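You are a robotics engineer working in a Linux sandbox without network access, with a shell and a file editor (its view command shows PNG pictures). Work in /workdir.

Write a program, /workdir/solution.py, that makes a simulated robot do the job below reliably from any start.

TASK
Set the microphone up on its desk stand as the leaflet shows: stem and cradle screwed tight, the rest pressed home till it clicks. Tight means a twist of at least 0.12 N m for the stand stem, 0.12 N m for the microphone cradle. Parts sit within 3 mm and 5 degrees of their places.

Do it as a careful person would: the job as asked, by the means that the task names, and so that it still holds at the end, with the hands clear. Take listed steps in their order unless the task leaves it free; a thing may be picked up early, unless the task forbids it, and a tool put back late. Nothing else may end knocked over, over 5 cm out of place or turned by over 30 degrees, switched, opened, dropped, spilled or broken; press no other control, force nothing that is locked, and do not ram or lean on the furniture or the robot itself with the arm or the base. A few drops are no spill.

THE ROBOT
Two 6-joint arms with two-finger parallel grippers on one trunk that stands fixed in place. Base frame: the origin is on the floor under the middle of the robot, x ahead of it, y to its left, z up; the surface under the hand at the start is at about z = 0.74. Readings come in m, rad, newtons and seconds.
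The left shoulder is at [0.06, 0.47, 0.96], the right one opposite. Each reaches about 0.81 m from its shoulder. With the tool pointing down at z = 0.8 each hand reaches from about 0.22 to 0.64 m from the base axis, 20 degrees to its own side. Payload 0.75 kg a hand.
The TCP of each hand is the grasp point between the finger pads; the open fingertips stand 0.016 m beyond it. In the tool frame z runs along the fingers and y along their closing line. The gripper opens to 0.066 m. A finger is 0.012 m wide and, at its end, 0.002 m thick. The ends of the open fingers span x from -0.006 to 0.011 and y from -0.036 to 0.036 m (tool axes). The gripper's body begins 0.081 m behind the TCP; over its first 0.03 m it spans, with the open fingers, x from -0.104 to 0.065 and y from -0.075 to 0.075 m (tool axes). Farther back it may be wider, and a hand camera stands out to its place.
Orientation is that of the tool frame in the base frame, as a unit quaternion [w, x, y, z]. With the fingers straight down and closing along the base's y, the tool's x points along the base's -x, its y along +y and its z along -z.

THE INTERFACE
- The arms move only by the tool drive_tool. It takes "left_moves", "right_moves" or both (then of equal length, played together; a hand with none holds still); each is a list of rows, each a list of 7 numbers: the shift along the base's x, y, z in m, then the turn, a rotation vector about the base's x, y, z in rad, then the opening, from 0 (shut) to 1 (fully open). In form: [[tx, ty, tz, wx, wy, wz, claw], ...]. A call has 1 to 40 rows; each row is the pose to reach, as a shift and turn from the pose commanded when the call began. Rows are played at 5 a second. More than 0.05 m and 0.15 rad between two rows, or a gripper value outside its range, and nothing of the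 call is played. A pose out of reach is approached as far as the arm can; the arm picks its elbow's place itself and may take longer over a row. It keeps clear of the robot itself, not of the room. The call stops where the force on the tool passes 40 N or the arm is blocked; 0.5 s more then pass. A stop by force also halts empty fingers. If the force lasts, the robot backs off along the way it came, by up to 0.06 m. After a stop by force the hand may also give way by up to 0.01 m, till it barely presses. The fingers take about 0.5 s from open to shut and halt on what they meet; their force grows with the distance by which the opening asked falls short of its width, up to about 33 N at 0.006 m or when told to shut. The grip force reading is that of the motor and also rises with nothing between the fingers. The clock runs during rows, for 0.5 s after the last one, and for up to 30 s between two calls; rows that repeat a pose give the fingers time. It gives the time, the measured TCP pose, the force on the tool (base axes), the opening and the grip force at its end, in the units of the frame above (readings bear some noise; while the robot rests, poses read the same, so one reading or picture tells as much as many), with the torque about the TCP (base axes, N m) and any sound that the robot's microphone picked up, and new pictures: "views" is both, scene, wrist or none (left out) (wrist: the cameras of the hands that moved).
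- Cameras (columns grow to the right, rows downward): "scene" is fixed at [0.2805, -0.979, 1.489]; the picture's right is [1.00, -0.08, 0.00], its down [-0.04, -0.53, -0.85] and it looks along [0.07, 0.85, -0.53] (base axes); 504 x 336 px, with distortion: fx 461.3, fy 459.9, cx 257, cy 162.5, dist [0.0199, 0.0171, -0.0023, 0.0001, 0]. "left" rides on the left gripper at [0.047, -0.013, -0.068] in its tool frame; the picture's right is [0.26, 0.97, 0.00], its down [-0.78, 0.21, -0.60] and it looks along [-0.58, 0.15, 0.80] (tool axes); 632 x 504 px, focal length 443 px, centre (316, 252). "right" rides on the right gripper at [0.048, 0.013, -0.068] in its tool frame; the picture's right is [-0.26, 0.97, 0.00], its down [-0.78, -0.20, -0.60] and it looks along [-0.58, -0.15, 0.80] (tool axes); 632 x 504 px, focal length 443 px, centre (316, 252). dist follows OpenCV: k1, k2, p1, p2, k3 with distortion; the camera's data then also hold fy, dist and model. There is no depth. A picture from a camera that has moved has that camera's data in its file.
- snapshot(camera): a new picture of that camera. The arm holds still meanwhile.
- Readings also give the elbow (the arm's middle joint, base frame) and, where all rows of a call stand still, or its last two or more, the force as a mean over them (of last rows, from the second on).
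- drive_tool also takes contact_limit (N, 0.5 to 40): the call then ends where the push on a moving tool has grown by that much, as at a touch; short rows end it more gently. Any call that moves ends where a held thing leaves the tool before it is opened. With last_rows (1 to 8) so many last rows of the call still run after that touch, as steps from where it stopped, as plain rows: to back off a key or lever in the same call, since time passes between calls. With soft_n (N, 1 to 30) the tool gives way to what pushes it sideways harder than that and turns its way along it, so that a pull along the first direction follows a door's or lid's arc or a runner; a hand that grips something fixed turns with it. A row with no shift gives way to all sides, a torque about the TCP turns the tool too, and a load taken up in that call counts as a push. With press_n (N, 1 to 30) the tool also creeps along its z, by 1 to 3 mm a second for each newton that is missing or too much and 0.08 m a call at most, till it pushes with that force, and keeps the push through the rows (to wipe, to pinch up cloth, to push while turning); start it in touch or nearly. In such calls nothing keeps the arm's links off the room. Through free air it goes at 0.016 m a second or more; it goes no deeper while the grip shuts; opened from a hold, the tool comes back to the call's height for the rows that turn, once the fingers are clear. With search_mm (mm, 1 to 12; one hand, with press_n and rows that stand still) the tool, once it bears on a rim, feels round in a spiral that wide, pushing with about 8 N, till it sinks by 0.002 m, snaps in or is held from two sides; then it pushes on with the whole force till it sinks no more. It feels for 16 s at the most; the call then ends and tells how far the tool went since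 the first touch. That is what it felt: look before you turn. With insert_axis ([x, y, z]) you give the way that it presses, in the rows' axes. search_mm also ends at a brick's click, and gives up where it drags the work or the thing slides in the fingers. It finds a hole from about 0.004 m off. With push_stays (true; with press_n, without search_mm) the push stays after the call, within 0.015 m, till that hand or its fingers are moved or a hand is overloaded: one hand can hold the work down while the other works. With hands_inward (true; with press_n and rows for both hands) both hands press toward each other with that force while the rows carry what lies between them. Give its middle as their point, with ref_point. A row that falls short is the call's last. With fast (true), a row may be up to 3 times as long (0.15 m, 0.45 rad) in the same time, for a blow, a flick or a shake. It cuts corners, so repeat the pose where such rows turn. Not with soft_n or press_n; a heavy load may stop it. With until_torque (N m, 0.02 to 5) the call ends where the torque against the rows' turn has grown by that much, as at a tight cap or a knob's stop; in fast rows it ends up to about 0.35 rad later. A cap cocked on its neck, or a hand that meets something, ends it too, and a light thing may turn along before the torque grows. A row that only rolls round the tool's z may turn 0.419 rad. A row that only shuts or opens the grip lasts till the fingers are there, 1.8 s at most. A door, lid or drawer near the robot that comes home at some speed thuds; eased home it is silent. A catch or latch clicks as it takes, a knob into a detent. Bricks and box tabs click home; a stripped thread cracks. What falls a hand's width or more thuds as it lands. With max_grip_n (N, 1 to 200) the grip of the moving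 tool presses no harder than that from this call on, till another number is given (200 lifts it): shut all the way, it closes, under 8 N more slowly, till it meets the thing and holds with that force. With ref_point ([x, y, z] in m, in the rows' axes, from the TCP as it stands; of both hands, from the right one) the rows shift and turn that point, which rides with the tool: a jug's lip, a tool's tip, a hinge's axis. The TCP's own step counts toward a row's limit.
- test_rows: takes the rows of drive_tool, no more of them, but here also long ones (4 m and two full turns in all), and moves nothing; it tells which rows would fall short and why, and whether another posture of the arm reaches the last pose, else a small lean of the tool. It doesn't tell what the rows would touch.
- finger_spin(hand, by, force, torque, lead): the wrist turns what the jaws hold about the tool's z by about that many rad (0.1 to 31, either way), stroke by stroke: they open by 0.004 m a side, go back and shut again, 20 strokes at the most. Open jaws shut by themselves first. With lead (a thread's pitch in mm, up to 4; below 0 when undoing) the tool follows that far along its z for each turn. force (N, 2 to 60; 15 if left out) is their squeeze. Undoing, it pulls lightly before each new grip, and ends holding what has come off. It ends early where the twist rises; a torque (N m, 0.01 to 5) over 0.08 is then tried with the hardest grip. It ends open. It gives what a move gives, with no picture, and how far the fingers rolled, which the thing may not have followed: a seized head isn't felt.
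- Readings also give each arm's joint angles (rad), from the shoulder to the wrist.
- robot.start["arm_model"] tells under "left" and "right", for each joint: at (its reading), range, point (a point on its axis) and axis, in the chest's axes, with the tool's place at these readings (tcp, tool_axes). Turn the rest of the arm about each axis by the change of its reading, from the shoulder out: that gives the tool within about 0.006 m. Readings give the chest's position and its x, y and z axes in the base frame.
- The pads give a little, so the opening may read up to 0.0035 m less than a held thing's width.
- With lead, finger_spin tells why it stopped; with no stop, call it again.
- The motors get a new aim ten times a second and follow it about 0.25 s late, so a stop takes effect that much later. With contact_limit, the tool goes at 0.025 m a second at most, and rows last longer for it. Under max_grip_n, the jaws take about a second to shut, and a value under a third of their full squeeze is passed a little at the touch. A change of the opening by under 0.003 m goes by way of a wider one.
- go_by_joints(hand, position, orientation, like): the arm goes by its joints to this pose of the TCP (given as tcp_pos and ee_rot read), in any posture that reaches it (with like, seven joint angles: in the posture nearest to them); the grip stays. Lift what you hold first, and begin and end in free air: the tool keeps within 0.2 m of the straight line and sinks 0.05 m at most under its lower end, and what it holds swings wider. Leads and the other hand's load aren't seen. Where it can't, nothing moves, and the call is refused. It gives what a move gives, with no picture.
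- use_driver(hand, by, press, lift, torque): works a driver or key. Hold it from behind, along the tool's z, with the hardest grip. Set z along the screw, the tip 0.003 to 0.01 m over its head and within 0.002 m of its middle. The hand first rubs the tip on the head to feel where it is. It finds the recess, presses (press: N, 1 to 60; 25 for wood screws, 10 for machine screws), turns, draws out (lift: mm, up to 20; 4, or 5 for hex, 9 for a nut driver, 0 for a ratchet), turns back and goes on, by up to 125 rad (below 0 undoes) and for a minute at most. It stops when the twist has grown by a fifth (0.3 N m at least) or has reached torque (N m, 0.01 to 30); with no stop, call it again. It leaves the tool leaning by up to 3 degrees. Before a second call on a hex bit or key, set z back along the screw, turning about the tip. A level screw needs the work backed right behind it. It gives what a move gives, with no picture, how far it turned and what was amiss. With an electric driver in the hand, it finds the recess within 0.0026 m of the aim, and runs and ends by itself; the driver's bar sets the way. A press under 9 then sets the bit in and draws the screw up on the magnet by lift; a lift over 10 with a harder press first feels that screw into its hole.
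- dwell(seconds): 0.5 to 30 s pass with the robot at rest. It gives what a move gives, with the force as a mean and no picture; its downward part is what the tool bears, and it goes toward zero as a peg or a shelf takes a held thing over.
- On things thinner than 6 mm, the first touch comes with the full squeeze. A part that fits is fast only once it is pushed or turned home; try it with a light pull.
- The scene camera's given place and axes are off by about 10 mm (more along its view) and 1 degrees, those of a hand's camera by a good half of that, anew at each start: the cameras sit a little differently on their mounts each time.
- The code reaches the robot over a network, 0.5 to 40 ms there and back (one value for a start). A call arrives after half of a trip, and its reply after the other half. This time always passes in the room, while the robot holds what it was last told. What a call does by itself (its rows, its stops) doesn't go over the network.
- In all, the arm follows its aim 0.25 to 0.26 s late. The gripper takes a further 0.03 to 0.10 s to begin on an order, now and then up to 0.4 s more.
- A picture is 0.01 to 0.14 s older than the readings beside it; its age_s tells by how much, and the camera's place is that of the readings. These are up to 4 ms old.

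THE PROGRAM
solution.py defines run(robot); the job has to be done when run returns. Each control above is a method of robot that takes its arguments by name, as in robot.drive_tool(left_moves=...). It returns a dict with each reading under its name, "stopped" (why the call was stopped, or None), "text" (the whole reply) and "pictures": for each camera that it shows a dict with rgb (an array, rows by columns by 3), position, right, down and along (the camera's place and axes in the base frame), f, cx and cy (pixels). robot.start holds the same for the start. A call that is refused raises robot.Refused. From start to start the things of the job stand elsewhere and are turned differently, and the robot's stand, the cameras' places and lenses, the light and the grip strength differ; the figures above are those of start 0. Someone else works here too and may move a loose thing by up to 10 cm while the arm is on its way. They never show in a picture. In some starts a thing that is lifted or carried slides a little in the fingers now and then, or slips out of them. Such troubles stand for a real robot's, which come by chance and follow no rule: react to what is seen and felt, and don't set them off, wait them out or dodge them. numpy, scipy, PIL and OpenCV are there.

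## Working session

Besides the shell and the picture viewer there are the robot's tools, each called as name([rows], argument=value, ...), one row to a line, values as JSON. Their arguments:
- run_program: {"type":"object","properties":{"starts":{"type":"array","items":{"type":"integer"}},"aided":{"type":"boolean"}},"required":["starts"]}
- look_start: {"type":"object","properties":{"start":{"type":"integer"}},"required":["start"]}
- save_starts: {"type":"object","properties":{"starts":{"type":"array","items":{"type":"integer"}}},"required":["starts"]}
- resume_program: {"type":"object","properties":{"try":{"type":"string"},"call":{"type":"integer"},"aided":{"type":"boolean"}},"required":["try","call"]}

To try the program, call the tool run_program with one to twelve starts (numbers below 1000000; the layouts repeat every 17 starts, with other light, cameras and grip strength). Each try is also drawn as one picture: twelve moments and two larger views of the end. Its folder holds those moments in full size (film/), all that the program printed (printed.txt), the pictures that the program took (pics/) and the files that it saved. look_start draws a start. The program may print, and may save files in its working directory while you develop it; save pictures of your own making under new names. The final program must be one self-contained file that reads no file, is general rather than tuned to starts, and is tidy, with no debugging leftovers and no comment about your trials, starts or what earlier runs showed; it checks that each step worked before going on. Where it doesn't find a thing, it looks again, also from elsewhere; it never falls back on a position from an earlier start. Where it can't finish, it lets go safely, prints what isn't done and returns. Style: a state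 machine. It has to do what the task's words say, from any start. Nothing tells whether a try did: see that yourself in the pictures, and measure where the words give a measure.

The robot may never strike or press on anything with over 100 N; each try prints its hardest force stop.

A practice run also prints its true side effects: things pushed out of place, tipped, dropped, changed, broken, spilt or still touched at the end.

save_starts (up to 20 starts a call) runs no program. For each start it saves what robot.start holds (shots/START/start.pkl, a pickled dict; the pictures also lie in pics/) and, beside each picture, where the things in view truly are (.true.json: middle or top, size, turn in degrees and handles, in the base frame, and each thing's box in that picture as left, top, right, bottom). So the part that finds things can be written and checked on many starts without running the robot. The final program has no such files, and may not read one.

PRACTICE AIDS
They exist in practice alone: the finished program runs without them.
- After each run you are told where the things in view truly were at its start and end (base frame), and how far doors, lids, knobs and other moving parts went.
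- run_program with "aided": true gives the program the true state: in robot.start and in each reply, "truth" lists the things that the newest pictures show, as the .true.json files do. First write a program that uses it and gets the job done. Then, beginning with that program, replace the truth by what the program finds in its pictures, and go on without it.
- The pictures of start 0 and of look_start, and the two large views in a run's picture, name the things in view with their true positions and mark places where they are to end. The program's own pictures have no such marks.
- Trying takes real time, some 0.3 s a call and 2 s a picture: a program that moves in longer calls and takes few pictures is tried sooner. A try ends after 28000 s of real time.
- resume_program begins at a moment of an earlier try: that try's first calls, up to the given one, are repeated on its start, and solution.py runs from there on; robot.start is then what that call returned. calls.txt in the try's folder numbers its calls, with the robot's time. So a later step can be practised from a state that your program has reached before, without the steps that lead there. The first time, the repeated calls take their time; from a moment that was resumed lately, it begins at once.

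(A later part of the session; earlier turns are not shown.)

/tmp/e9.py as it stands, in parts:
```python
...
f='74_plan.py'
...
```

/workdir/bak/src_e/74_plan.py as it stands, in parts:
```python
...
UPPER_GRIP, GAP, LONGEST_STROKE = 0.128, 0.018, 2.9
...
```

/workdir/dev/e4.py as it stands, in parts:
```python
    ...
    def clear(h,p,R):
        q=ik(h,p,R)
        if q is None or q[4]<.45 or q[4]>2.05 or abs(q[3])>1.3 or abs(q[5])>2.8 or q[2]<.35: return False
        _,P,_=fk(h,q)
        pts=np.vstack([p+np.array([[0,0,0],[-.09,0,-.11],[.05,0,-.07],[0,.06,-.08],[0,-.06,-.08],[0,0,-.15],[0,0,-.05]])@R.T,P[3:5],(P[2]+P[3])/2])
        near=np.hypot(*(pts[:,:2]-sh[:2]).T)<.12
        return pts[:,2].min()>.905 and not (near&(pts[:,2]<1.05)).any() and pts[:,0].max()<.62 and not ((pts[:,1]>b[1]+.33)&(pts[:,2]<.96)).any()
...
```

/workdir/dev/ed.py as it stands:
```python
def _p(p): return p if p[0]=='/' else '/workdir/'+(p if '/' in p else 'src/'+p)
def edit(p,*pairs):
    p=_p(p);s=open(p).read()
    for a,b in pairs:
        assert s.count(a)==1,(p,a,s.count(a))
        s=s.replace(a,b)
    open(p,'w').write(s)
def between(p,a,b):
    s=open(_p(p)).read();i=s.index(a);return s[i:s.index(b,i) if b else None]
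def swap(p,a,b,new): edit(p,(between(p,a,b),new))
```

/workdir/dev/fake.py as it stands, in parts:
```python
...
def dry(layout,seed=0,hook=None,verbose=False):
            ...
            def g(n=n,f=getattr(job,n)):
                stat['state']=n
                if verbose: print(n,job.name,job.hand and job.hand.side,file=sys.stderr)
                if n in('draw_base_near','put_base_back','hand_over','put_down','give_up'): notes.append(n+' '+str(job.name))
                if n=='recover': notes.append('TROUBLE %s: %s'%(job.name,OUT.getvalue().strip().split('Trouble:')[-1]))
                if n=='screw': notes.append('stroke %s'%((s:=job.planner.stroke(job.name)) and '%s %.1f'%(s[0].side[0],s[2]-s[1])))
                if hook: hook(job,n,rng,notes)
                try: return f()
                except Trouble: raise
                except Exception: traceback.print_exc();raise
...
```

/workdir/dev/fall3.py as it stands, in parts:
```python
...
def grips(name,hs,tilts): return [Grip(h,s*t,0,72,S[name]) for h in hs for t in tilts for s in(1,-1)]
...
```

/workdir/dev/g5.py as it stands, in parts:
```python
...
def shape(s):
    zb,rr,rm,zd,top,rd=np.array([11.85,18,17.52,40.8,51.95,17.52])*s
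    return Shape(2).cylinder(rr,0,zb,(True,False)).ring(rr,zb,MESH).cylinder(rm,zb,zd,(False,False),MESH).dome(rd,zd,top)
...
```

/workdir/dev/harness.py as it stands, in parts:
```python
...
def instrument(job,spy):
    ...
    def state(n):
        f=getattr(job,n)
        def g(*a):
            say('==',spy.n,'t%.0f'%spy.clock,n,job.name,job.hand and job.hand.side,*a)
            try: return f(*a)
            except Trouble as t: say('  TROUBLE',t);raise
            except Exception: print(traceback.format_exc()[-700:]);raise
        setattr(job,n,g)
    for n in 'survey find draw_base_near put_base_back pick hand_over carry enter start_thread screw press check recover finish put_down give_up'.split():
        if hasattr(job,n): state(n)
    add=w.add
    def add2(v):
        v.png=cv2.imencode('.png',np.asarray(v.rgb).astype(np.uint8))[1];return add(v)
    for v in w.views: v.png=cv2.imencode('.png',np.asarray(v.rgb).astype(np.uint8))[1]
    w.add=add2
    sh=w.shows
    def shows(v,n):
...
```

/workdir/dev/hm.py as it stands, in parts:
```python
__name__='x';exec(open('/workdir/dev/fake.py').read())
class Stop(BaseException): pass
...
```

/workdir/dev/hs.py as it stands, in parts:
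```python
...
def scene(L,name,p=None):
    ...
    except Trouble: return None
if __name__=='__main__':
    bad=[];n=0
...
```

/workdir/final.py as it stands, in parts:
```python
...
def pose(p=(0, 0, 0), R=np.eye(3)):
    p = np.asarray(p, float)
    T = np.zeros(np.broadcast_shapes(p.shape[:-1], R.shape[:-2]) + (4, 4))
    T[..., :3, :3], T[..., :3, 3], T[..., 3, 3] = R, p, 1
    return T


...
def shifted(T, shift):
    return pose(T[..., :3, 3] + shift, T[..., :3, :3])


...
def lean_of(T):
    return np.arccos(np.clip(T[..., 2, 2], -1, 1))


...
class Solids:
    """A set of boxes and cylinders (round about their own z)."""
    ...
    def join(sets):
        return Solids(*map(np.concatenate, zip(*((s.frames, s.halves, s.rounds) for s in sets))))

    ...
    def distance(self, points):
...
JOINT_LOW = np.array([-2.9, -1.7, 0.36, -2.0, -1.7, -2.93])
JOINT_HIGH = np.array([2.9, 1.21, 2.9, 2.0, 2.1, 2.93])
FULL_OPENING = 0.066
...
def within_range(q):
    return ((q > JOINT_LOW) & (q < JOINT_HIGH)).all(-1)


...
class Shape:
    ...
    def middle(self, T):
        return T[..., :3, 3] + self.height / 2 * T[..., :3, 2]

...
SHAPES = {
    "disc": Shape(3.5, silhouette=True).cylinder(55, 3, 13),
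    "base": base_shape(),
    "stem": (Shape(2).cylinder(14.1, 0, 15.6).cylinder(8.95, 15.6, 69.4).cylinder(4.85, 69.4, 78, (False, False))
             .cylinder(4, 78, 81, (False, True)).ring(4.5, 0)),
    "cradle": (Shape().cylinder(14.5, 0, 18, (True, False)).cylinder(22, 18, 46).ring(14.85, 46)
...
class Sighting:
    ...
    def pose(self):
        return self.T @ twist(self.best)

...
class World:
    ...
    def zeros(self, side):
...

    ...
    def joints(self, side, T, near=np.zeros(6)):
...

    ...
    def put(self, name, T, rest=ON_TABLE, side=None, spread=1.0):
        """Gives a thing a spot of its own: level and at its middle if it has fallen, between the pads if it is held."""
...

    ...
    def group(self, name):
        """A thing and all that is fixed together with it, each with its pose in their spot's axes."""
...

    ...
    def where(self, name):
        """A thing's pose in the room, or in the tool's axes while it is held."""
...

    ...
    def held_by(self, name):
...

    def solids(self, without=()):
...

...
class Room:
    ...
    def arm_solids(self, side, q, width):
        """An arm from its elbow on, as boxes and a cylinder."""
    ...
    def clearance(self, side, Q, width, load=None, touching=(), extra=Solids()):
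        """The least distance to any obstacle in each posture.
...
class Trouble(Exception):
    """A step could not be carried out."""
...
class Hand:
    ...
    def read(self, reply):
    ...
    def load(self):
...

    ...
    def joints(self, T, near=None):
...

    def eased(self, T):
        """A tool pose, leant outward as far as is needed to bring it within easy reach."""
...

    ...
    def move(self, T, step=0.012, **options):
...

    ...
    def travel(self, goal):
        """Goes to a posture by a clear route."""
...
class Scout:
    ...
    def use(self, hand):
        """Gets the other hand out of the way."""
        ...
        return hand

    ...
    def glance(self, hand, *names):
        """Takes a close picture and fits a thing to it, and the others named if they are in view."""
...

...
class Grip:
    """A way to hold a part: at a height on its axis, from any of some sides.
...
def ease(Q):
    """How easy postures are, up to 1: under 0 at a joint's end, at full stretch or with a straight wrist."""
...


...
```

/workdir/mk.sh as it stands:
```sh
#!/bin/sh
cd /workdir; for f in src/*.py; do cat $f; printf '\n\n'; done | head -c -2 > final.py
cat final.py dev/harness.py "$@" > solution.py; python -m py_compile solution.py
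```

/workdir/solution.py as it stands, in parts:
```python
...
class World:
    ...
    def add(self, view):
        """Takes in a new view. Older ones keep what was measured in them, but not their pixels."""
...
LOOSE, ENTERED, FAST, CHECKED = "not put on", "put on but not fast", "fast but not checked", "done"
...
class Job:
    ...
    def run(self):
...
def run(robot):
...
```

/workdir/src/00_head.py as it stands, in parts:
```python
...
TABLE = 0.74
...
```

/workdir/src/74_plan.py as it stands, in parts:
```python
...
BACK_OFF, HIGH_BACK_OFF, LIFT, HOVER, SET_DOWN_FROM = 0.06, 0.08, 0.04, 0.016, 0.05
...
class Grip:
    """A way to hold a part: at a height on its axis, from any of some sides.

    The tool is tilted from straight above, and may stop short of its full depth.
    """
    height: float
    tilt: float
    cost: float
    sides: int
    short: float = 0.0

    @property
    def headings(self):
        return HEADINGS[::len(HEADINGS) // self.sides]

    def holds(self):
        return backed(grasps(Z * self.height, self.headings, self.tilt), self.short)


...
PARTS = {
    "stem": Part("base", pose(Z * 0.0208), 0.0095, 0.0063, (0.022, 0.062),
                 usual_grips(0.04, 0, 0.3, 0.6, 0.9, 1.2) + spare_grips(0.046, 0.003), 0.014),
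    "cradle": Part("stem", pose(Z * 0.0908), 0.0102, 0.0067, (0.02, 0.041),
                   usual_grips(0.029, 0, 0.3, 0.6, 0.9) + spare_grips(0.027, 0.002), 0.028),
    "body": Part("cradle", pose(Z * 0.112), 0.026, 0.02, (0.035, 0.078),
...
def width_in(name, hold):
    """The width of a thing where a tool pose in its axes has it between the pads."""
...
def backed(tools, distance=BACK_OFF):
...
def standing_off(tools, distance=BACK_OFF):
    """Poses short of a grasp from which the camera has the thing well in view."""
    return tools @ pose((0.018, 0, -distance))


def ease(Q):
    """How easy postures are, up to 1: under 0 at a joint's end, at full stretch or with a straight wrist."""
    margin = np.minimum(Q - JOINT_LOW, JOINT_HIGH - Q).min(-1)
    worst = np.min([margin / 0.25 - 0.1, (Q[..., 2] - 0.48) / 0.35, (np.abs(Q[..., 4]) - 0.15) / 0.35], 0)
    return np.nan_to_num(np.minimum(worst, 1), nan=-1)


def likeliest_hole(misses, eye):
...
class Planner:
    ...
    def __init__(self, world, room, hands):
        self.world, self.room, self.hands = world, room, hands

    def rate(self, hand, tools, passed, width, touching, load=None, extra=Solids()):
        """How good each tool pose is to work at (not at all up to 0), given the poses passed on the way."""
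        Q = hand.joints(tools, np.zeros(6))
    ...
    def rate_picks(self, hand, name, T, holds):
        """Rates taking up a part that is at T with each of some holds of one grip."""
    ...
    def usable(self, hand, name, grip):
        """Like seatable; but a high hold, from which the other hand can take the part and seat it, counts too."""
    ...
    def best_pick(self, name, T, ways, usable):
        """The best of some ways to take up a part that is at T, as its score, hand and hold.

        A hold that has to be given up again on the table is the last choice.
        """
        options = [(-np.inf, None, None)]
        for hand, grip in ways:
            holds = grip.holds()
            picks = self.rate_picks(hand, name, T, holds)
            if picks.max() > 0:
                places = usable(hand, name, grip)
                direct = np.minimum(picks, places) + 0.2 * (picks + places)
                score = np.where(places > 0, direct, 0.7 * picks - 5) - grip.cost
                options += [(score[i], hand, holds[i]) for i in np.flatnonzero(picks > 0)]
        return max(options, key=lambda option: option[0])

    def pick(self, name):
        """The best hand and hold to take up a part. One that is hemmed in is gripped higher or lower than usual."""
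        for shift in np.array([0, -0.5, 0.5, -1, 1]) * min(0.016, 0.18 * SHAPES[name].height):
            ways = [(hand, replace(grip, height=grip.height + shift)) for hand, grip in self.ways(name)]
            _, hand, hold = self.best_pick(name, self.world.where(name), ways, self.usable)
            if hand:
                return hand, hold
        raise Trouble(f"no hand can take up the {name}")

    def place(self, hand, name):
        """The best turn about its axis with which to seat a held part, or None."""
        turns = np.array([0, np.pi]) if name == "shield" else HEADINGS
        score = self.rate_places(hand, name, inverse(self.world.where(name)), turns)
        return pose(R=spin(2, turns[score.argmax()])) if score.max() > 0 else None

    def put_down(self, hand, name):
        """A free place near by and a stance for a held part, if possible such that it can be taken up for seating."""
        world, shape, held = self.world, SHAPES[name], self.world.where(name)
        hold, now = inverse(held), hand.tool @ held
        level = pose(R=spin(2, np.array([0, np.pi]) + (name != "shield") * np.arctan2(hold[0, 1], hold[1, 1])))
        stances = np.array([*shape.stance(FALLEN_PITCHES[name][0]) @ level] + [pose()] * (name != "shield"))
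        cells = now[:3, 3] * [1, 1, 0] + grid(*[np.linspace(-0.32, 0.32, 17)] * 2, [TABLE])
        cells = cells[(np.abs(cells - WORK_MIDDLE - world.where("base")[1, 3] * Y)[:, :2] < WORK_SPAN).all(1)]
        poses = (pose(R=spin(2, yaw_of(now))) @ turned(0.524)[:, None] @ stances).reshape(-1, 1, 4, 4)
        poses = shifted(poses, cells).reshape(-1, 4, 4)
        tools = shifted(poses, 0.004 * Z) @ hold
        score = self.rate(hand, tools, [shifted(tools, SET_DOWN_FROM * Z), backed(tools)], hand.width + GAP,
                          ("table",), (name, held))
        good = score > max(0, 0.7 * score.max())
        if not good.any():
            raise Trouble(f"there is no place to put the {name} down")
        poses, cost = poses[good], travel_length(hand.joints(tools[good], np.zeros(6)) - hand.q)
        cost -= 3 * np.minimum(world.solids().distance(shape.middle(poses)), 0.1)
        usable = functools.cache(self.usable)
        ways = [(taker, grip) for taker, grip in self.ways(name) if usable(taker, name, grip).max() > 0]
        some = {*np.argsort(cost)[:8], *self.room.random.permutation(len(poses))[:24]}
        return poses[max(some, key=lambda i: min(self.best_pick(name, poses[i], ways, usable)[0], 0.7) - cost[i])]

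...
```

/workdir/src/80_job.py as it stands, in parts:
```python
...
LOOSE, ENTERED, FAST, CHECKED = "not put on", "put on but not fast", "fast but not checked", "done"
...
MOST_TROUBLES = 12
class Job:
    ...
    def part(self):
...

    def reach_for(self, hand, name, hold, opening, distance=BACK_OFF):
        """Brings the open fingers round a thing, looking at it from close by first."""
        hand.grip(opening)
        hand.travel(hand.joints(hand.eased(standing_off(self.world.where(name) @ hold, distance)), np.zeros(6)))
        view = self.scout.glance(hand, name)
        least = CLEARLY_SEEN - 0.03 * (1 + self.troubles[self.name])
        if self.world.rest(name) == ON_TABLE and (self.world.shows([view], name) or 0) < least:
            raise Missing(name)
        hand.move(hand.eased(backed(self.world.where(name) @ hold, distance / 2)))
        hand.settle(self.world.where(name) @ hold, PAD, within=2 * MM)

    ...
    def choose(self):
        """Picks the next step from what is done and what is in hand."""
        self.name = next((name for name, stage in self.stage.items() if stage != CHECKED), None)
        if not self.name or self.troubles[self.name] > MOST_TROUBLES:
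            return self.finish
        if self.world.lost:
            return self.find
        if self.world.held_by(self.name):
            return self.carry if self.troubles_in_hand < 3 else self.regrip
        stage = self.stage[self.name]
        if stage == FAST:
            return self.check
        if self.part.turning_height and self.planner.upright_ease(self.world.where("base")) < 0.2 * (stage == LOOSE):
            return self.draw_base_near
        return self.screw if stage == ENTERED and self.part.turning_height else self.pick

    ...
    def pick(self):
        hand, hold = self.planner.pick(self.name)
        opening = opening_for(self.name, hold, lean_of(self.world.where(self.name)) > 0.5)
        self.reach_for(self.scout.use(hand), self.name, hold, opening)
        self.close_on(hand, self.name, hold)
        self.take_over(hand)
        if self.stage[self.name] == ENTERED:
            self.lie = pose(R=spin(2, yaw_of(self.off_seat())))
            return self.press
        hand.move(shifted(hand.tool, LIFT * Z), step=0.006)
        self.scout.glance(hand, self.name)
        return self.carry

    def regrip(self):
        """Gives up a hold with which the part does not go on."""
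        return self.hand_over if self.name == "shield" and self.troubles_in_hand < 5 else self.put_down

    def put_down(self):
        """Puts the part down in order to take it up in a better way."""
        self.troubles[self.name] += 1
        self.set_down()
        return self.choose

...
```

```bash
cd /workdir; export OMP_NUM_THREADS=1 OPENBLAS_NUM_THREADS=1; timeout 200 python dev/hm.py 2>&1 | head -90; grep -n "def rest\|def put\|def group\|def solids\|def fix\|def lose\|def where\|def renew\|def held_by" -A12 src/50_world.py | head -130
```

```text
6 no hand can take up the cradle
   r z0.029 t0.60 reach 11 easy 10 best ease 0.31 free(easy) -9 narrow -13 free(reach) -9 score -9.00
   r z0.029 t0.75 reach 15 easy 14 best ease 0.57 free(easy) -9 narrow -7 free(reach) -9 score -9.00
   r z0.029 t0.90 reach 16 easy 12 best ease 0.55 free(easy) -4 narrow -4 free(reach) -4 score -9.00
   r z0.029 t1.05 reach 16 easy 15 best ease 0.54 free(easy) -0 narrow -2 free(reach) -0 score -9.00
   r z0.029 t1.25 reach 15 easy 13 best ease 0.49 free(easy) -14 narrow -14 free(reach) -14 score -9.00
   r z0.029 t1.40 reach 11 easy 9 best ease 0.24 free(easy) -28 narrow -28 free(reach) -28 score -9.00
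   r z0.029 t-0.60 reach 9 easy 8 best ease 0.32 free(easy) -11 narrow -14 free(reach) -11 score -9.00
   r z0.029 t-0.90 reach 17 easy 12 best ease 0.56 free(easy) -3 narrow -3 free(reach) -3 score -9.00
   r z0.037 t0.60 reach 12 easy 11 best ease 0.37 free(easy) -6 narrow -7 free(reach) -6 score -9.00
   r z0.037 t0.75 reach 15 easy 15 best ease 0.63 free(easy) -8 narrow -7 free(reach) -8 score -9.00
   r z0.037 t0.90 reach 17 easy 13 best ease 0.62 free(easy) -4 narrow -1 free(reach) -4 score -9.00
   r z0.037 t1.05 reach 17 easy 16 best ease 0.60 free(easy) 1 narrow 1 free(reach) 1 score -9.00
   r z0.037 t1.25 reach 15 easy 14 best ease 0.57 free(easy) -6 narrow -6 free(reach) -6 score -9.00
   r z0.037 t1.40 reach 13 easy 11 best ease 0.33 free(easy) -20 narrow -20 free(reach) -20 score -9.00
   r z0.037 t-0.60 reach 10 easy 9 best ease 0.38 free(easy) -6 narrow -9 free(reach) -6 score -9.00
   r z0.037 t-0.90 reach 17 easy 13 best ease 0.62 free(easy) -3 narrow -0 free(reach) -3 score -9.00
9 grille pick right
   r z0.024 t0.75 reach 7 easy 5 best ease 0.10 free(easy) 1 narrow 1 free(reach) 11 score -9.00
   r z0.024 t0.90 reach 11 easy 9 best ease 0.25 free(easy) 15 narrow 15 free(reach) 15 score -9.00
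   r z0.024 t1.05 reach 11 easy 7 best ease 0.23 free(easy) 0 narrow 0 free(reach) 0 score -9.00
   r z0.024 t1.25 reach 9 easy 7 best ease 0.17 free(easy) -19 narrow -19 free(reach) -19 score -9.00
   r z0.024 t1.40 reach 3 easy 0 best ease -0.07 free(easy) -1000 narrow -1000 free(reach) -33 score -9.00
   r z0.024 t-0.90 reach 10 easy 9 best ease 0.25 free(easy) -6 narrow -6 free(reach) -6 score -9.00
   r z0.032 t0.75 reach 8 easy 7 best ease 0.17 free(easy) 11 narrow 11 free(reach) 21 score -9.00
   r z0.032 t0.90 reach 11 easy 10 best ease 0.31 free(easy) 23 narrow 23 free(reach) 23 score -9.00
   r z0.032 t1.05 reach 12 easy 8 best ease 0.31 free(easy) 8 narrow 8 free(reach) 8 score -9.00
   r z0.032 t1.25 reach 10 easy 9 best ease 0.25 free(easy) -11 narrow -11 free(reach) -11 score -9.00
   r z0.032 t1.40 reach 6 easy 3 best ease 0.02 free(easy) -25 narrow -25 free(reach) -25 score -9.00
   r z0.032 t-0.90 reach 11 easy 10 best ease 0.33 free(easy) 2 narrow 2 free(reach) 2 score -9.00
86:    def put(self, name, T, rest=ON_TABLE, side=None, spread=1.0):
87-        """Gives a thing a spot of its own: level and at its middle if it has fallen, between the pads if it is held."""
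88-        spot = {FALLEN: pose(SHAPES[name].middle(T)), IN_HAND: T @ pose(pad_height(inverse(T)) * Z)}.get(rest, T)
89-        self.things[name] = self.new_spot(spot, rest, side, spread), inverse(spot) @ T
90-
91:    def fix(self, name, to, offset):
92-        self.things[name] = self.things[to][0], offset
93-
94:    def group(self, name):
95-        """A thing and all that is fixed together with it, each with its pose in their spot's axes."""
96-        return {other: offset for other, (spot, offset) in self.things.items() if spot is self.things[name][0]}
97-
98:    def renew(self, name, T, spread=1.0):
99-        """Gives a thing's whole group a new spot."""
100-        old = self.things[name][0]
101-        spot = self.new_spot(T, old.rest, old.side, spread)
102-        self.things.update({other: (spot, offset) for other, offset in self.group(name).items()})
103-        return spot
104-
105:    def lose(self, name, place):
106-        """Forgets a thing's group, except where it was last and how it hangs together."""
107-        group = self.group(name)
108-        self.lost[name] = place, {other: inverse(group[name]) @ offset for other, offset in group.items()}
109-        for other in group:
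110-            del self.things[other]
111-
112-    def spot_pose(self, spot):
113-        return spot.guess @ twist(self.x[spot.index])
114-
115:    def where(self, name):
116-        """A thing's pose in the room, or in the tool's axes while it is held."""
117-        spot, offset = self.things[name]
118-        return self.spot_pose(spot) @ offset
119-
120:    def rest(self, name):
121-        return self.things[name][0].rest if name in self.things else None
122-
123:    def held_by(self, name):
124-        return self.things[name][0].side
125-
126:    def solids(self, without=()):
127-        standing = [name for name in self.things if name not in without and not self.held_by(name)]
128-        return Solids.join(SHAPES[name].solids.placed(self.where(name)) for name in standing)
129-
130-    def add(self, view):
131-        """Takes in a new view. Older ones keep what was measured in them, but not their pixels."""
132-        self.mounts.setdefault(view.side, view.on_tool)
133-        view.mask_fingers(self.mount(view.side))
134-        self.views.append(view)
135-        for old in self.views[:-3]:
136-            old.maps = {}
137-        for old in self.views[:-24]:
138-            old.rgb = old.open_pixels = None
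```

```bash
cd /workdir; cat src/00_head.py; grep -n "class Solids" -A48 src/30_shapes.py | head -80; grep -n "def middle" -A5 src/30_shapes.py; grep -n "rate_picks\|best_pick\|standing_off\|opening_for\|planner.pick" src/*.py
```

```text
"""Sets the microphone up on its desk stand: stem, cradle, body, grille and pop shield, in that order.

The hand cameras find the parts by their outlines. The same pictures correct the arms' readings, and
every grasp and every joint is preceded by a close look. A state machine (class Job) runs the steps,
checks each one and goes back a step when a check fails.
"""
import copy
import functools
from dataclasses import dataclass, replace

import cv2
import numpy as np
from scipy import ndimage

TABLE = 0.74
MM = 0.001
X, Y, Z = np.eye(3)
24:    def middle(self, T):
25-        return T[..., :3, 3] + self.height / 2 * T[..., :3, 2]
26-
27-    def width(self, z):
28-        low, high = self.solids.spans()
29-        return 2 * self.solids.halves[(low <= z) & (z <= high), 1].max(initial=0)
src/74_plan.py:83:def opening_for(name, hold, fallen=False):
src/74_plan.py:91:def standing_off(tools, distance=BACK_OFF):
src/74_plan.py:135:    def rate_picks(self, hand, name, T, holds):
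src/74_plan.py:138:        passed = standing_off(tools), backed(tools, BACK_OFF / 2), shifted(tools, LIFT * Z)
src/74_plan.py:139:        return self.rate(hand, tools, passed, opening_for(name, holds[0], lean_of(T) > 0.5), (name, "table"))
src/74_plan.py:149:        score = self.rate(hand, tools, passed, opening_for(name, hold), (name,))
src/74_plan.py:169:    def best_pick(self, name, T, ways, usable):
src/74_plan.py:177:            picks = self.rate_picks(hand, name, T, holds)
src/74_plan.py:189:            _, hand, hold = self.best_pick(name, self.world.where(name), ways, self.usable)
src/74_plan.py:221:        return poses[max(some, key=lambda i: min(self.best_pick(name, poses[i], ways, usable)[0], 0.7) - cost[i])]
src/74_plan.py:244:                score = np.min([self.rate(taker, standing_off(takes[i]), [], 0.04, (), extra=arm + part),
src/74_plan.py:261:        passed = T, backed(T, HIGH_BACK_OFF / 2), backed(T, HIGH_BACK_OFF), standing_off(T, HIGH_BACK_OFF)
src/74_plan.py:306:        passed = standing_off(tools), shifted(tools, shift), shifted(backed(tools), shift)
src/80_job.py:73:        hand.travel(hand.joints(hand.eased(standing_off(self.world.where(name) @ hold, distance)), np.zeros(6)))
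src/80_job.py:174:        hand, hold = self.planner.pick(self.name)
src/80_job.py:175:        opening = opening_for(self.name, hold, lean_of(self.world.where(self.name)) > 0.5)
src/80_job.py:207:            self.reach_for(taker, self.name, hold, opening_for(self.name, hold))
```

```bash
cd /workdir; grep -n "class Solids" -A52 src/10_geom.py src/20_arm.py | cut -d- -f3- | head -70
```

```text
src/10_geom.py:89:class Solids:
    """A set of boxes and cylinders (round about their own z)."""

    def __init__(self, frames=(), halves=(), rounds=()):
        self.frames = np.array(frames, float).reshape(-1, 4, 4)
        self.halves = np.array(halves, float).reshape(-1, 3)
        self.rounds = np.array(rounds, bool)
        self.back = inverse(self.frames)

    @staticmethod
    def join(sets):
        return Solids(*map(np.concatenate, zip(*((s.frames, s.halves, s.rounds) for s in sets))))

    def __add__(self, other):
        return Solids.join([self, other])

    def placed(self, T):
        return Solids(T @ self.frames, self.halves, self.rounds)

    def spans(self):
        """The lowest and the highest z of each solid."""
        half = (np.abs(self.frames[:, 2, :3]) * self.halves).sum(1)
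        return self.frames[:, 2, 3] - half, self.frames[:, 2, 3] + half

    def distance(self, points):
        if not len(self.frames):
            return np.ones(len(points))
        p = np.abs(apply(self.back.astype(np.float32), points.astype(np.float32)))
        p[self.rounds, :, 0] = np.hypot(p[self.rounds, :, 0], p[self.rounds, :, 1])
        p[self.rounds, :, 1] = 0
        p -= self.halves[:, None].astype(np.float32)
        return (np.linalg.norm(np.maximum(p, 0), axis=2) + np.minimum(p.max(2), 0)).min(0)

    def hides(self, eye, points):
        """Whether the line of sight to each point passes through a solid."""
        start = apply(self.back, eye[None])
        ray = apply(self.back, points) - start + 1e-12
        half = self.halves[:, None] - 0.35 * MM
        ends = (-half - start) / ray, (half - start) / ray
        enter, leave = np.minimum(*ends).max(2), np.maximum(*ends).min(2)
        a, b = (ray[..., :2] ** 2).sum(2), (ray[..., :2] * start[..., :2]).sum(2)
        root = np.sqrt(np.maximum(b * b - a * ((start[..., :2] ** 2).sum(2) - half[..., 0] ** 2), 0))
        enter = np.where(self.rounds[:, None], np.maximum(enter, (-b - root) / a), enter)
        leave = np.where(self.rounds[:, None], np.minimum(leave, (-b + root) / a), leave)
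        return ((enter < leave) & (enter < 1) & (leave > 0)).any(0)
```

```bash
cd /workdir; cat > /tmp/e1.py <<'EOF'
exec(open('/workdir/dev/ed.py').read())
edit('00_head.py',("import functools\n","import functools\nimport itertools\n"))
edit('74_plan.py',
("""    The tool is tilted from straight above, and may stop short of its full depth.
    \"\"\"
""","""    The tool is tilted from straight above, and may stop short of its full depth.
    It comes along its own axis, or else sinks straight down.
    \"\"\"
"""),
("""    short: float = 0.0

    @property""","""    short: float = 0.0
    sinks: bool = False

    @property"""),
("""def opening_for(name, hold, fallen=False):
    return min(FULL_OPENING, width_in(name, hold) + (GAP if fallen else 0.03))
""","""def opening_for(name, hold, narrow=False):
    return min(FULL_OPENING, width_in(name, hold) + (GAP if narrow else 0.03))
"""),
("""    return tools @ pose((0.018, 0, -distance))

""","""    return tools @ pose((0.018, 0, -distance))


def approach(tools, distance=BACK_OFF, sinks=False):
    \"\"\"The two poses that are passed on the way to a grasp.\"\"\"
    if sinks:
        return shifted(tools, distance * Z), shifted(tools, distance / 2 * Z)
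    return standing_off(tools, distance), backed(tools, distance / 2)

"""),
("""        self.world, self.room, self.hands = world, room, hands

    def rate(""","""        self.world, self.room, self.hands = world, room, hands
        self.kept_free = Solids()

    def rate("""),
("""    def rate_picks(self, hand, name, T, holds):
        \"\"\"Rates taking up a part that is at T with each of some holds of one grip.\"\"\"
        tools = T @ holds
        passed = standing_off(tools), backed(tools, BACK_OFF / 2), shifted(tools, LIFT * Z)
        return self.rate(hand, tools, passed, opening_for(name, holds[0], lean_of(T) > 0.5), (name, "table"))
""","""    def rate_picks(self, hand, name, T, grip):
        \"\"\"Rates taking up a part that is at T with each hold of a grip.\"\"\"
        holds = grip.holds()
        tools, opening = T @ holds, opening_for(name, holds[0], grip.sinks or lean_of(T) > 0.5)
        passed = *approach(tools, sinks=grip.sinks), shifted(tools, LIFT * Z)
        return self.rate(hand, tools, passed, opening, (name, "table"))
"""),
("""as its score, hand and hold.""","""as its score, hand, grip and hold."""),
("""        options = [(-np.inf, None, None)]
        for hand, grip in ways:
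            holds = grip.holds()
            picks = self.rate_picks(hand, name, T, holds)
            if picks.max() > 0:
                places = usable(hand, name, grip)
""","""        options = [(-np.inf,)]
        for hand, grip in ways:
            picks = self.rate_picks(hand, name, T, grip)
            if picks.max() > 0:
                holds, places = grip.holds(), usable(hand, name, grip)
"""),
("""[(score[i], hand, holds[i]) for""","""[(score[i], hand, grip, holds[i]) for"""),
("""        \"\"\"The best hand and hold to take up a part. One that is hemmed in is gripped higher or lower than usual.\"\"\"
        for shift in np.array([0, -0.5, 0.5, -1, 1]) * min(0.016, 0.18 * SHAPES[name].height):
            ways = [(hand, replace(grip, height=grip.height + shift)) for hand, grip in self.ways(name)]
            _, hand, hold = self.best_pick(name, self.world.where(name), ways, self.usable)
            if hand:
                return hand, hold
        raise Trouble(f"no hand can take up the {name}")
""","""        \"\"\"The best hand, grip and hold to take up a part, or None.

        One that is hemmed in is gripped higher or lower than usual, or else at other tilts or from above.
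        \"\"\"
        shifts = np.array([0, -0.5, 0.5, -1, 1]) * min(0.016, 0.18 * SHAPES[name].height)
        all_changes = [*itertools.product(shifts, (0, 0.15), {False, name != "shield"})]
        for changes in [[(shift, 0, False)] for shift in shifts] + [all_changes]:
            ways = [(hand, replace(grip, height=grip.height + shift, tilt=grip.tilt + tilt, sinks=sinks))
                    for hand, grip in self.ways(name) for shift, tilt, sinks in changes]
            if way := self.best_pick(name, self.world.where(name), ways, self.usable)[1:]:
                return way
        return None

    def hindrance(self, name):
        \"\"\"The loose part that is most in the way of a hand to a hemmed-in one. That way is kept free from now on.\"\"\"
        world, known = self.world, self.world.things
        loose = {other: SHAPES[other].middle(world.where(other)) for other in PARTS
                 if other not in (name, "shield", *world.group("base"))}
        world.things = {other: thing for other, thing in known.items() if other not in loose}
        way = self.pick(name)
        world.things = known
        if way:
            hand, grip, hold = way
            tool = world.where(name) @ hold
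            Q = hand.joints(np.array([tool, *approach(tool, sinks=grip.sinks)]), np.zeros(6))
            self.kept_free = Solids.join(self.room.arm_solids(hand.side, q, FULL_OPENING) for q in Q)
            for gap, other in sorted((self.kept_free.distance(p[None])[0], other) for other, p in loose.items()):
                if gap < 0.08 and self.pick(other):
                    return other
        raise Trouble(f"no hand can take up the {name}")
"""),
("""        cost -= 3 * np.minimum(world.solids().distance(shape.middle(poses)), 0.1)
""","""        cost -= 3 * np.minimum(world.solids().distance(shape.middle(poses)), 0.1)
        cost -= 20 * np.minimum(self.kept_free.distance(shape.middle(poses)), 0.08)
"""),
)
edit('80_job.py',
("""    def reach_for(self, hand, name, hold, opening, distance=BACK_OFF):
        \"\"\"Brings the open fingers round a thing, looking at it from close by first.\"\"\"
        hand.grip(opening)
        hand.travel(hand.joints(hand.eased(standing_off(self.world.where(name) @ hold, distance)), np.zeros(6)))
""","""    def reach_for(self, hand, name, hold, opening, distance=BACK_OFF, sinks=False):
        \"\"\"Brings the open fingers round a thing, looking at it from close by first.\"\"\"
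        def passed(i):
            return hand.eased(approach(self.world.where(name) @ hold, distance, sinks)[i])

        hand.grip(opening)
        hand.travel(hand.joints(passed(0), np.zeros(6)))
"""),
("""        hand.move(hand.eased(backed(self.world.where(name) @ hold, distance / 2)))
""","""        hand.move(passed(1))
"""),
("""        self.name = next((name for name, stage in self.stage.items() if stage != CHECKED), None)
        if not self.name or self.troubles[self.name] > MOST_TROUBLES:
            return self.finish
        if self.world.lost:
            return self.find
        if self.world.held_by(self.name):
            return self.carry if self.troubles_in_hand < 3 else self.regrip
""","""        due = next((name for name, stage in self.stage.items() if stage != CHECKED), None)
        self.name = next((hand.load[0] for hand in self.hands.values() if hand.load), due)
        if not self.name or self.troubles[self.name] > MOST_TROUBLES:
            return self.finish
        if self.world.lost:
            return self.find
        if self.world.held_by(self.name):
            return self.carry if self.name == due and self.troubles_in_hand < 3 else self.regrip
"""),
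("""        hand, hold = self.planner.pick(self.name)
        opening = opening_for(self.name, hold, lean_of(self.world.where(self.name)) > 0.5)
        self.reach_for(self.scout.use(hand), self.name, hold, opening)
""","""        if not (way := self.planner.pick(self.name)):
            return self.clear_way
        hand, grip, hold = way
        opening = opening_for(self.name, hold, grip.sinks or lean_of(self.world.where(self.name)) > 0.5)
        self.reach_for(self.scout.use(hand), self.name, hold, opening, sinks=grip.sinks)
"""),
("""        self.scout.glance(hand, self.name)
        return self.carry

    def regrip(self):
        \"\"\"Gives up a hold with which the part does not go on.\"\"\"
""","""        self.scout.glance(hand, self.name)
        return self.choose

    def clear_way(self):
        \"\"\"Turns to a loose part that keeps the hands from the one that is due, in order to set it aside.\"\"\"
        self.troubles[self.name] += 1
        self.name = self.planner.hindrance(self.name)
        return self.pick

    def regrip(self):
        \"\"\"Gives up a hold with which the part does not go on, or not yet.\"\"\"
"""),
("""Puts the part down in order to take it up in a better way.""","""Puts the part down in order to take it up later or in a better way."""),
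)
EOF
python /tmp/e1.py; sed -i "s/put_down give_up'/put_down clear_way give_up'/; s/'hand_over','put_down','give_up')/'hand_over','put_down','clear_way')/" dev/fake.py dev/harness.py; awk 'length>120' src/*.py
cat > dev/hn.py <<'EOF'
__name__='x';exec(open('/workdir/dev/fake.py').read())
dry_=dry
src=open('/workdir/dev/hs.py').read().split("if __name__")[0].split("CELLS=",1)[1];exec("CELLS="+src)
cases=[(6,'cradle',(.632,-.081)),(9,'grille',(.639,-.048)),(6,'cradle',(.644,-.059)),(14,'grille',(.644,.049))]
for L,name,p in cases[int(sys.argv[1])::2]:
    done=[]
    def hook(job,n,rng,notes):
        w=job.world
        if n=='pick' and job.name==name and not done:
            done.append(1);s=scene(L,name,np.array(p));job.room.clutter=s.room.clutter
            w.put(name,pose((*p,TABLE)))
        if n=='pick' and done:
            t=time.time();way=job.planner.pick(job.name);notes.append('%s %s %.1fs'%(job.name,way and (way[0].side,round(way[1].tilt,2),way[1].sinks),time.time()-t))
        if n=='pick' and job.name==name and done: notes.append(str({k:w.where(k)[:3,3].round(3).tolist() for k in('body','grille')}))
    dry(L,0,hook)
EOF
export OMP_NUM_THREADS=1 OPENBLAS_NUM_THREADS=1; (timeout 400 python dev/hn.py 0 > /tmp/o0 2>&1 & timeout 400 python dev/hn.py 1 > /tmp/o1 2>&1; wait); cat /tmp/o0 /tmp/o1
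```

```text
6 0 OK 617s cpu 30s free 6 at press body ['g', 'press', 'lower'] draw_base_near stem; stroke r 2.9; cradle None 1.5s; {'body': [0.625, -0.136, 0.74], 'grille': [0.328, -0.178, 0.74]}; clear_way cradle; body ('right', 0.6, False) 0.3s; put_down body; cradle ('right', 0.9, False) 0.2s; {'body': [0.345, 0.104, 0.74], 'grille': [0.328, -0.178, 0.74]}; body ('right', 0.6, False) 0.7s; grille ('right', 0.6, False) 0.4s; shield ('left', 1.25, False) 0.9s; hand_over shield
6 0 OK 580s cpu 16s free 3 at pick cradle ['reach_for', 'settle', 'move'] draw_base_near stem; stroke r 2.9; cradle ('right', 1.05, True) 1.3s; {'body': [0.625, -0.136, 0.74], 'grille': [0.328, -0.178, 0.74]}; body ('right', 0.6, False) 0.3s; grille ('right', 0.6, False) 0.4s; shield ('left', 1.25, False) 1.0s; hand_over shield
9 0 OK 583s cpu 12s free 3 at start_thread cradle ['run', 'g', 'start_thread'] stroke r 2.9; stroke r 1.4; grille ('right', 1.05, False) 0.3s; {'body': [0.49, -0.12, 0.852], 'grille': [0.639, -0.048, 0.74]}; shield ('left', 1.25, False) 0.9s; hand_over shield
14 0 OK 523s cpu 56s free -3 at pick shield ['pick', 'reach_for', 'move'] stroke l 2.9; grille None 1.1s; {'body': [0.49, 0.08, 0.852], 'grille': [0.644, 0.049, 0.74]}; clear_way grille; TROUBLE grille:  no hand can take up the grille; grille ('left', 0.6, False) 0.5s; {'body': [0.49, 0.08, 0.852], 'grille': [0.49, 0.08, 0.937]}; shield None 4.1s; clear_way shield; TROUBLE shield:  no hand can take up the shield; shield None 5.0s; shield ('right', 0.9, False) 1.6s
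```

```bash
cd /workdir; cat > dev/ho.py <<'EOF'
__name__='x';exec(open('/workdir/dev/hs.py').read())
L,name,p=14,'grille',np.array((.644,.049))
job=scene(L,name,p);w=job.world;P=job.planner
print({k:w.where(k)[:3,3].round(3) for k in w.things})
known=w.things
for drop in (['shield'],['shield','holder'],['body'],['base','stem','cradle','body']):
    w.things={k:v for k,v in known.items() if k not in drop or k=='base'}
    way=P.pick(name);print(drop,way and (way[0].side,way[1]))
w.things=known
for h in job.hands.values():
  for z in (.024,.032):
    for tilt in (.6,.75,.9,1.05,1.25):
        g=Grip(z,tilt,0,72);holds=g.holds();tools=w.where(name)@holds;Q=h.joints(tools,np.zeros(6));e=ease(Q);ok=within_range(Q)
        if not ok.any(): continue
        op=opening_for(name,holds[0],True);f=job.room.clearance(h.side,Q,op,None,(name,'table'))
        print(h.side[0],z,tilt,'reach %d easy %d'%(ok.sum(),(e>0).sum()),'best ease %.2f'%e.max(),'free(easy) %.0f'%(1e3*f[e>0].max(initial=-1)),'free(reach) %.0f'%(1e3*f[ok].max()), Q[ok][f[ok].argmax()].round(2))
print(JOINT_LOW,JOINT_HIGH)
EOF
export OMP_NUM_THREADS=1 OPENBLAS_NUM_THREADS=1; timeout 300 python dev/ho.py
```

```text
{'base': array([0.49, 0.08, 0.74]), 'holder': array([0.426, 0.204, 0.74 ]), 'stem': array([0.49 , 0.08 , 0.761]), 'cradle': array([0.49 , 0.08 , 0.831]), 'body': array([0.49 , 0.08 , 0.852]), 'grille': array([0.644, 0.049, 0.74 ]), 'shield': array([0.426, 0.204, 0.74 ])}
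['shield'] ('left', Grip(height=np.float64(0.024), tilt=0.9, cost=0.12, sides=72, short=0.0, sinks=False))
['shield', 'holder'] ('left', Grip(height=np.float64(0.024), tilt=0.9, cost=0.12, sides=72, short=0.0, sinks=False))
['body'] None
['base', 'stem', 'cradle', 'body'] None
l 0.024 0.75 reach 5 easy 3 best ease 0.03 free(easy) -28 free(reach) -28 [-0.58  1.19  0.71 -0.31  0.52  0.43]
l 0.024 0.9 reach 9 easy 9 best ease 0.19 free(easy) -16 free(reach) -16 [-0.55  1.16  0.87 -0.85  0.36  1.03]
l 0.024 1.05 reach 11 easy 6 best ease 0.17 free(easy) -11 free(reach) -5 [-0.49  1.2   0.87 -1.39  0.5   1.67]
l 0.024 1.25 reach 9 easy 7 best ease 0.13 free(easy) -19 free(reach) -19 [-0.53  1.18  1.06  0.83 -0.47 -0.65]
l 0.032 0.75 reach 7 easy 5 best ease 0.09 free(easy) -28 free(reach) -28 [-0.58  1.18  0.72 -0.3   0.53  0.42]
l 0.032 0.9 reach 11 easy 9 best ease 0.27 free(easy) -16 free(reach) -15 [-0.51  1.2   0.75 -0.9   0.56  1.19]
l 0.032 1.05 reach 11 easy 8 best ease 0.24 free(easy) -5 free(reach) -5 [-0.49  1.18  0.88 -1.37  0.5   1.66]
l 0.032 1.25 reach 9 easy 8 best ease 0.21 free(easy) -11 free(reach) -11 [-0.53  1.16  1.08  0.84 -0.47 -0.66]
[-2.9  -1.7   0.36 -2.   -1.7  -2.93] [2.9  1.21 2.9  2.   2.1  2.93]
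```

```bash
cd /workdir; cat > /tmp/e2.py <<'EOF'
exec(open('/workdir/dev/ed.py').read())
s=open('/workdir/src/74_plan.py').read()
a=s.index("    def hindrance(");b=s.index("    def place(")
s=s[:a]+'''    def way_without(self, name, others):
        """The space that an arm would need to take up a part if some others were gone, or None."""
        world, known = self.world, self.world.things
        world.things = {other: thing for other, thing in known.items() if other not in others}
        way, world.things = self.pick(name), known
        if not way:
            return None
        hand, grip, hold = way
        tool = world.where(name) @ hold
        Q = hand.joints(np.array([tool, *approach(tool, sinks=grip.sinks)]), np.zeros(6))
        return Solids.join(self.room.arm_solids(hand.side, q, FULL_OPENING) for q in Q)

    def hindrance(self, name):
        """The loose part that is most in the way to a hemmed-in one. That way is kept free from now on.

        The shield, which does not stand by itself, is the last choice.
        """
        loose = set(PARTS) - {name, *self.world.group("base")}
        for others in (loose - {"shield"}, loose):
            if space := self.way_without(name, others):
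                gaps = {other: space.distance(SHAPES[other].middle(self.world.where(other))[None])[0]
                        for other in others}
                for other in sorted(gaps, key=gaps.get):
                    if gaps[other] < 0.1 and self.pick(other):
                        self.kept_free = space
                        return other
        raise Trouble(f"no hand can take up the {name}")

'''+s[b:]
open('/workdir/src/74_plan.py','w').write(s)
edit('80_job.py',
("""        if self.world.held_by(self.name):
            return self.carry if self.name == due and self.troubles_in_hand < 3 else self.regrip
""","""        if self.name != due:
            return self.put_down
        if self.world.held_by(self.name):
            return self.carry if self.troubles_in_hand < 3 else self.regrip
"""),
("does not go on, or not yet.","does not go on."))
EOF
python /tmp/e2.py; awk 'length>120' src/*.py
export OMP_NUM_THREADS=1 OPENBLAS_NUM_THREADS=1; (timeout 400 python dev/hn.py 0 > /tmp/o0 2>&1 & timeout 400 python dev/hn.py 1 > /tmp/o1 2>&1; wait); cat /tmp/o0 /tmp/o1
```

```text
6 0 OK 617s cpu 29s free 6 at press body ['g', 'press', 'lower'] draw_base_near stem; stroke r 2.9; cradle None 1.5s; {'body': [0.625, -0.136, 0.74], 'grille': [0.328, -0.178, 0.74]}; clear_way cradle; body ('right', 0.6, False) 0.3s; put_down body; cradle ('right', 0.9, False) 0.2s; {'body': [0.345, 0.104, 0.74], 'grille': [0.328, -0.178, 0.74]}; body ('right', 0.6, False) 0.7s; grille ('right', 0.6, False) 0.4s; shield ('left', 1.25, False) 0.9s; hand_over shield
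6 0 OK 580s cpu 16s free 3 at pick cradle ['reach_for', 'settle', 'move'] draw_base_near stem; stroke r 2.9; cradle ('right', 1.05, True) 1.3s; {'body': [0.625, -0.136, 0.74], 'grille': [0.328, -0.178, 0.74]}; body ('right', 0.6, False) 0.3s; grille ('right', 0.6, False) 0.4s; shield ('left', 1.25, False) 0.9s; hand_over shield
9 0 OK 583s cpu 12s free 3 at start_thread cradle ['run', 'g', 'start_thread'] stroke r 2.9; stroke r 1.4; grille ('right', 1.05, False) 0.3s; {'body': [0.49, -0.12, 0.852], 'grille': [0.639, -0.048, 0.74]}; shield ('left', 1.25, False) 0.9s; hand_over shield
14 0 OK 556s cpu 26s free -37 at put_down shield ['put_down', 'set_down', 'lower'] stroke l 2.9; grille None 1.2s; {'body': [0.49, 0.08, 0.852], 'grille': [0.644, 0.049, 0.74]}; clear_way grille; shield ('left', 1.25, False) 0.9s; put_down shield; grille ('left', 0.9, False) 0.1s; shield ('right', 1.02, False) 1.0s
```

```bash
cd /workdir; cat > dev/z12.py <<'EOF'

def MAIN(job,spy):
    P=job.planner;real=P.pick;w=job.world;rng=np.random.default_rng(int(spy.start['left_tcp_pos'][0]*1e4));asked=set();aside={'cradle':'body','grille':'shield'};inner=[]
    def pick(name):
        if inner: return real(name)
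        if name in aside and name not in asked and job.stage[name]==LOOSE: return None
        if name!='shield' and lean_of(w.where(name))<.3 and job.stage[name]==LOOSE and job.troubles[name]<3:
            for tilt in (rng.choice([.75,.9,1.05]),.75,.6):
                ways=[(h,replace(PARTS[name].grips[0],tilt=tilt,sinks=True)) for h in job.hands.values()]
                if way:=P.best_pick(name,w.where(name),ways,P.usable)[1:]:
                    print('sinks',name,tilt,way[0].side);return way
        return real(name)
    def hindrance(name):
        asked.add(name);inner.append(1);P.kept_free=P.way_without(name,{aside[name]}) or Solids();inner.clear();print('aside',aside[name]);return aside[name]
    P.pick,P.hindrance=pick,hindrance
    sd=job.set_down
    def set_down():
        sd();print('put',job.name,w.where(job.name)[:3,3].round(3),'lean %.0f'%np.degrees(lean_of(w.where(job.name))))
    job.set_down=set_down
    job.run()
EOF
./mk.sh dev/z12.py; cp -r src bak/src_t; python -c "import ast;ast.parse(open('solution.py').read())"
```

```text
(no output)
```

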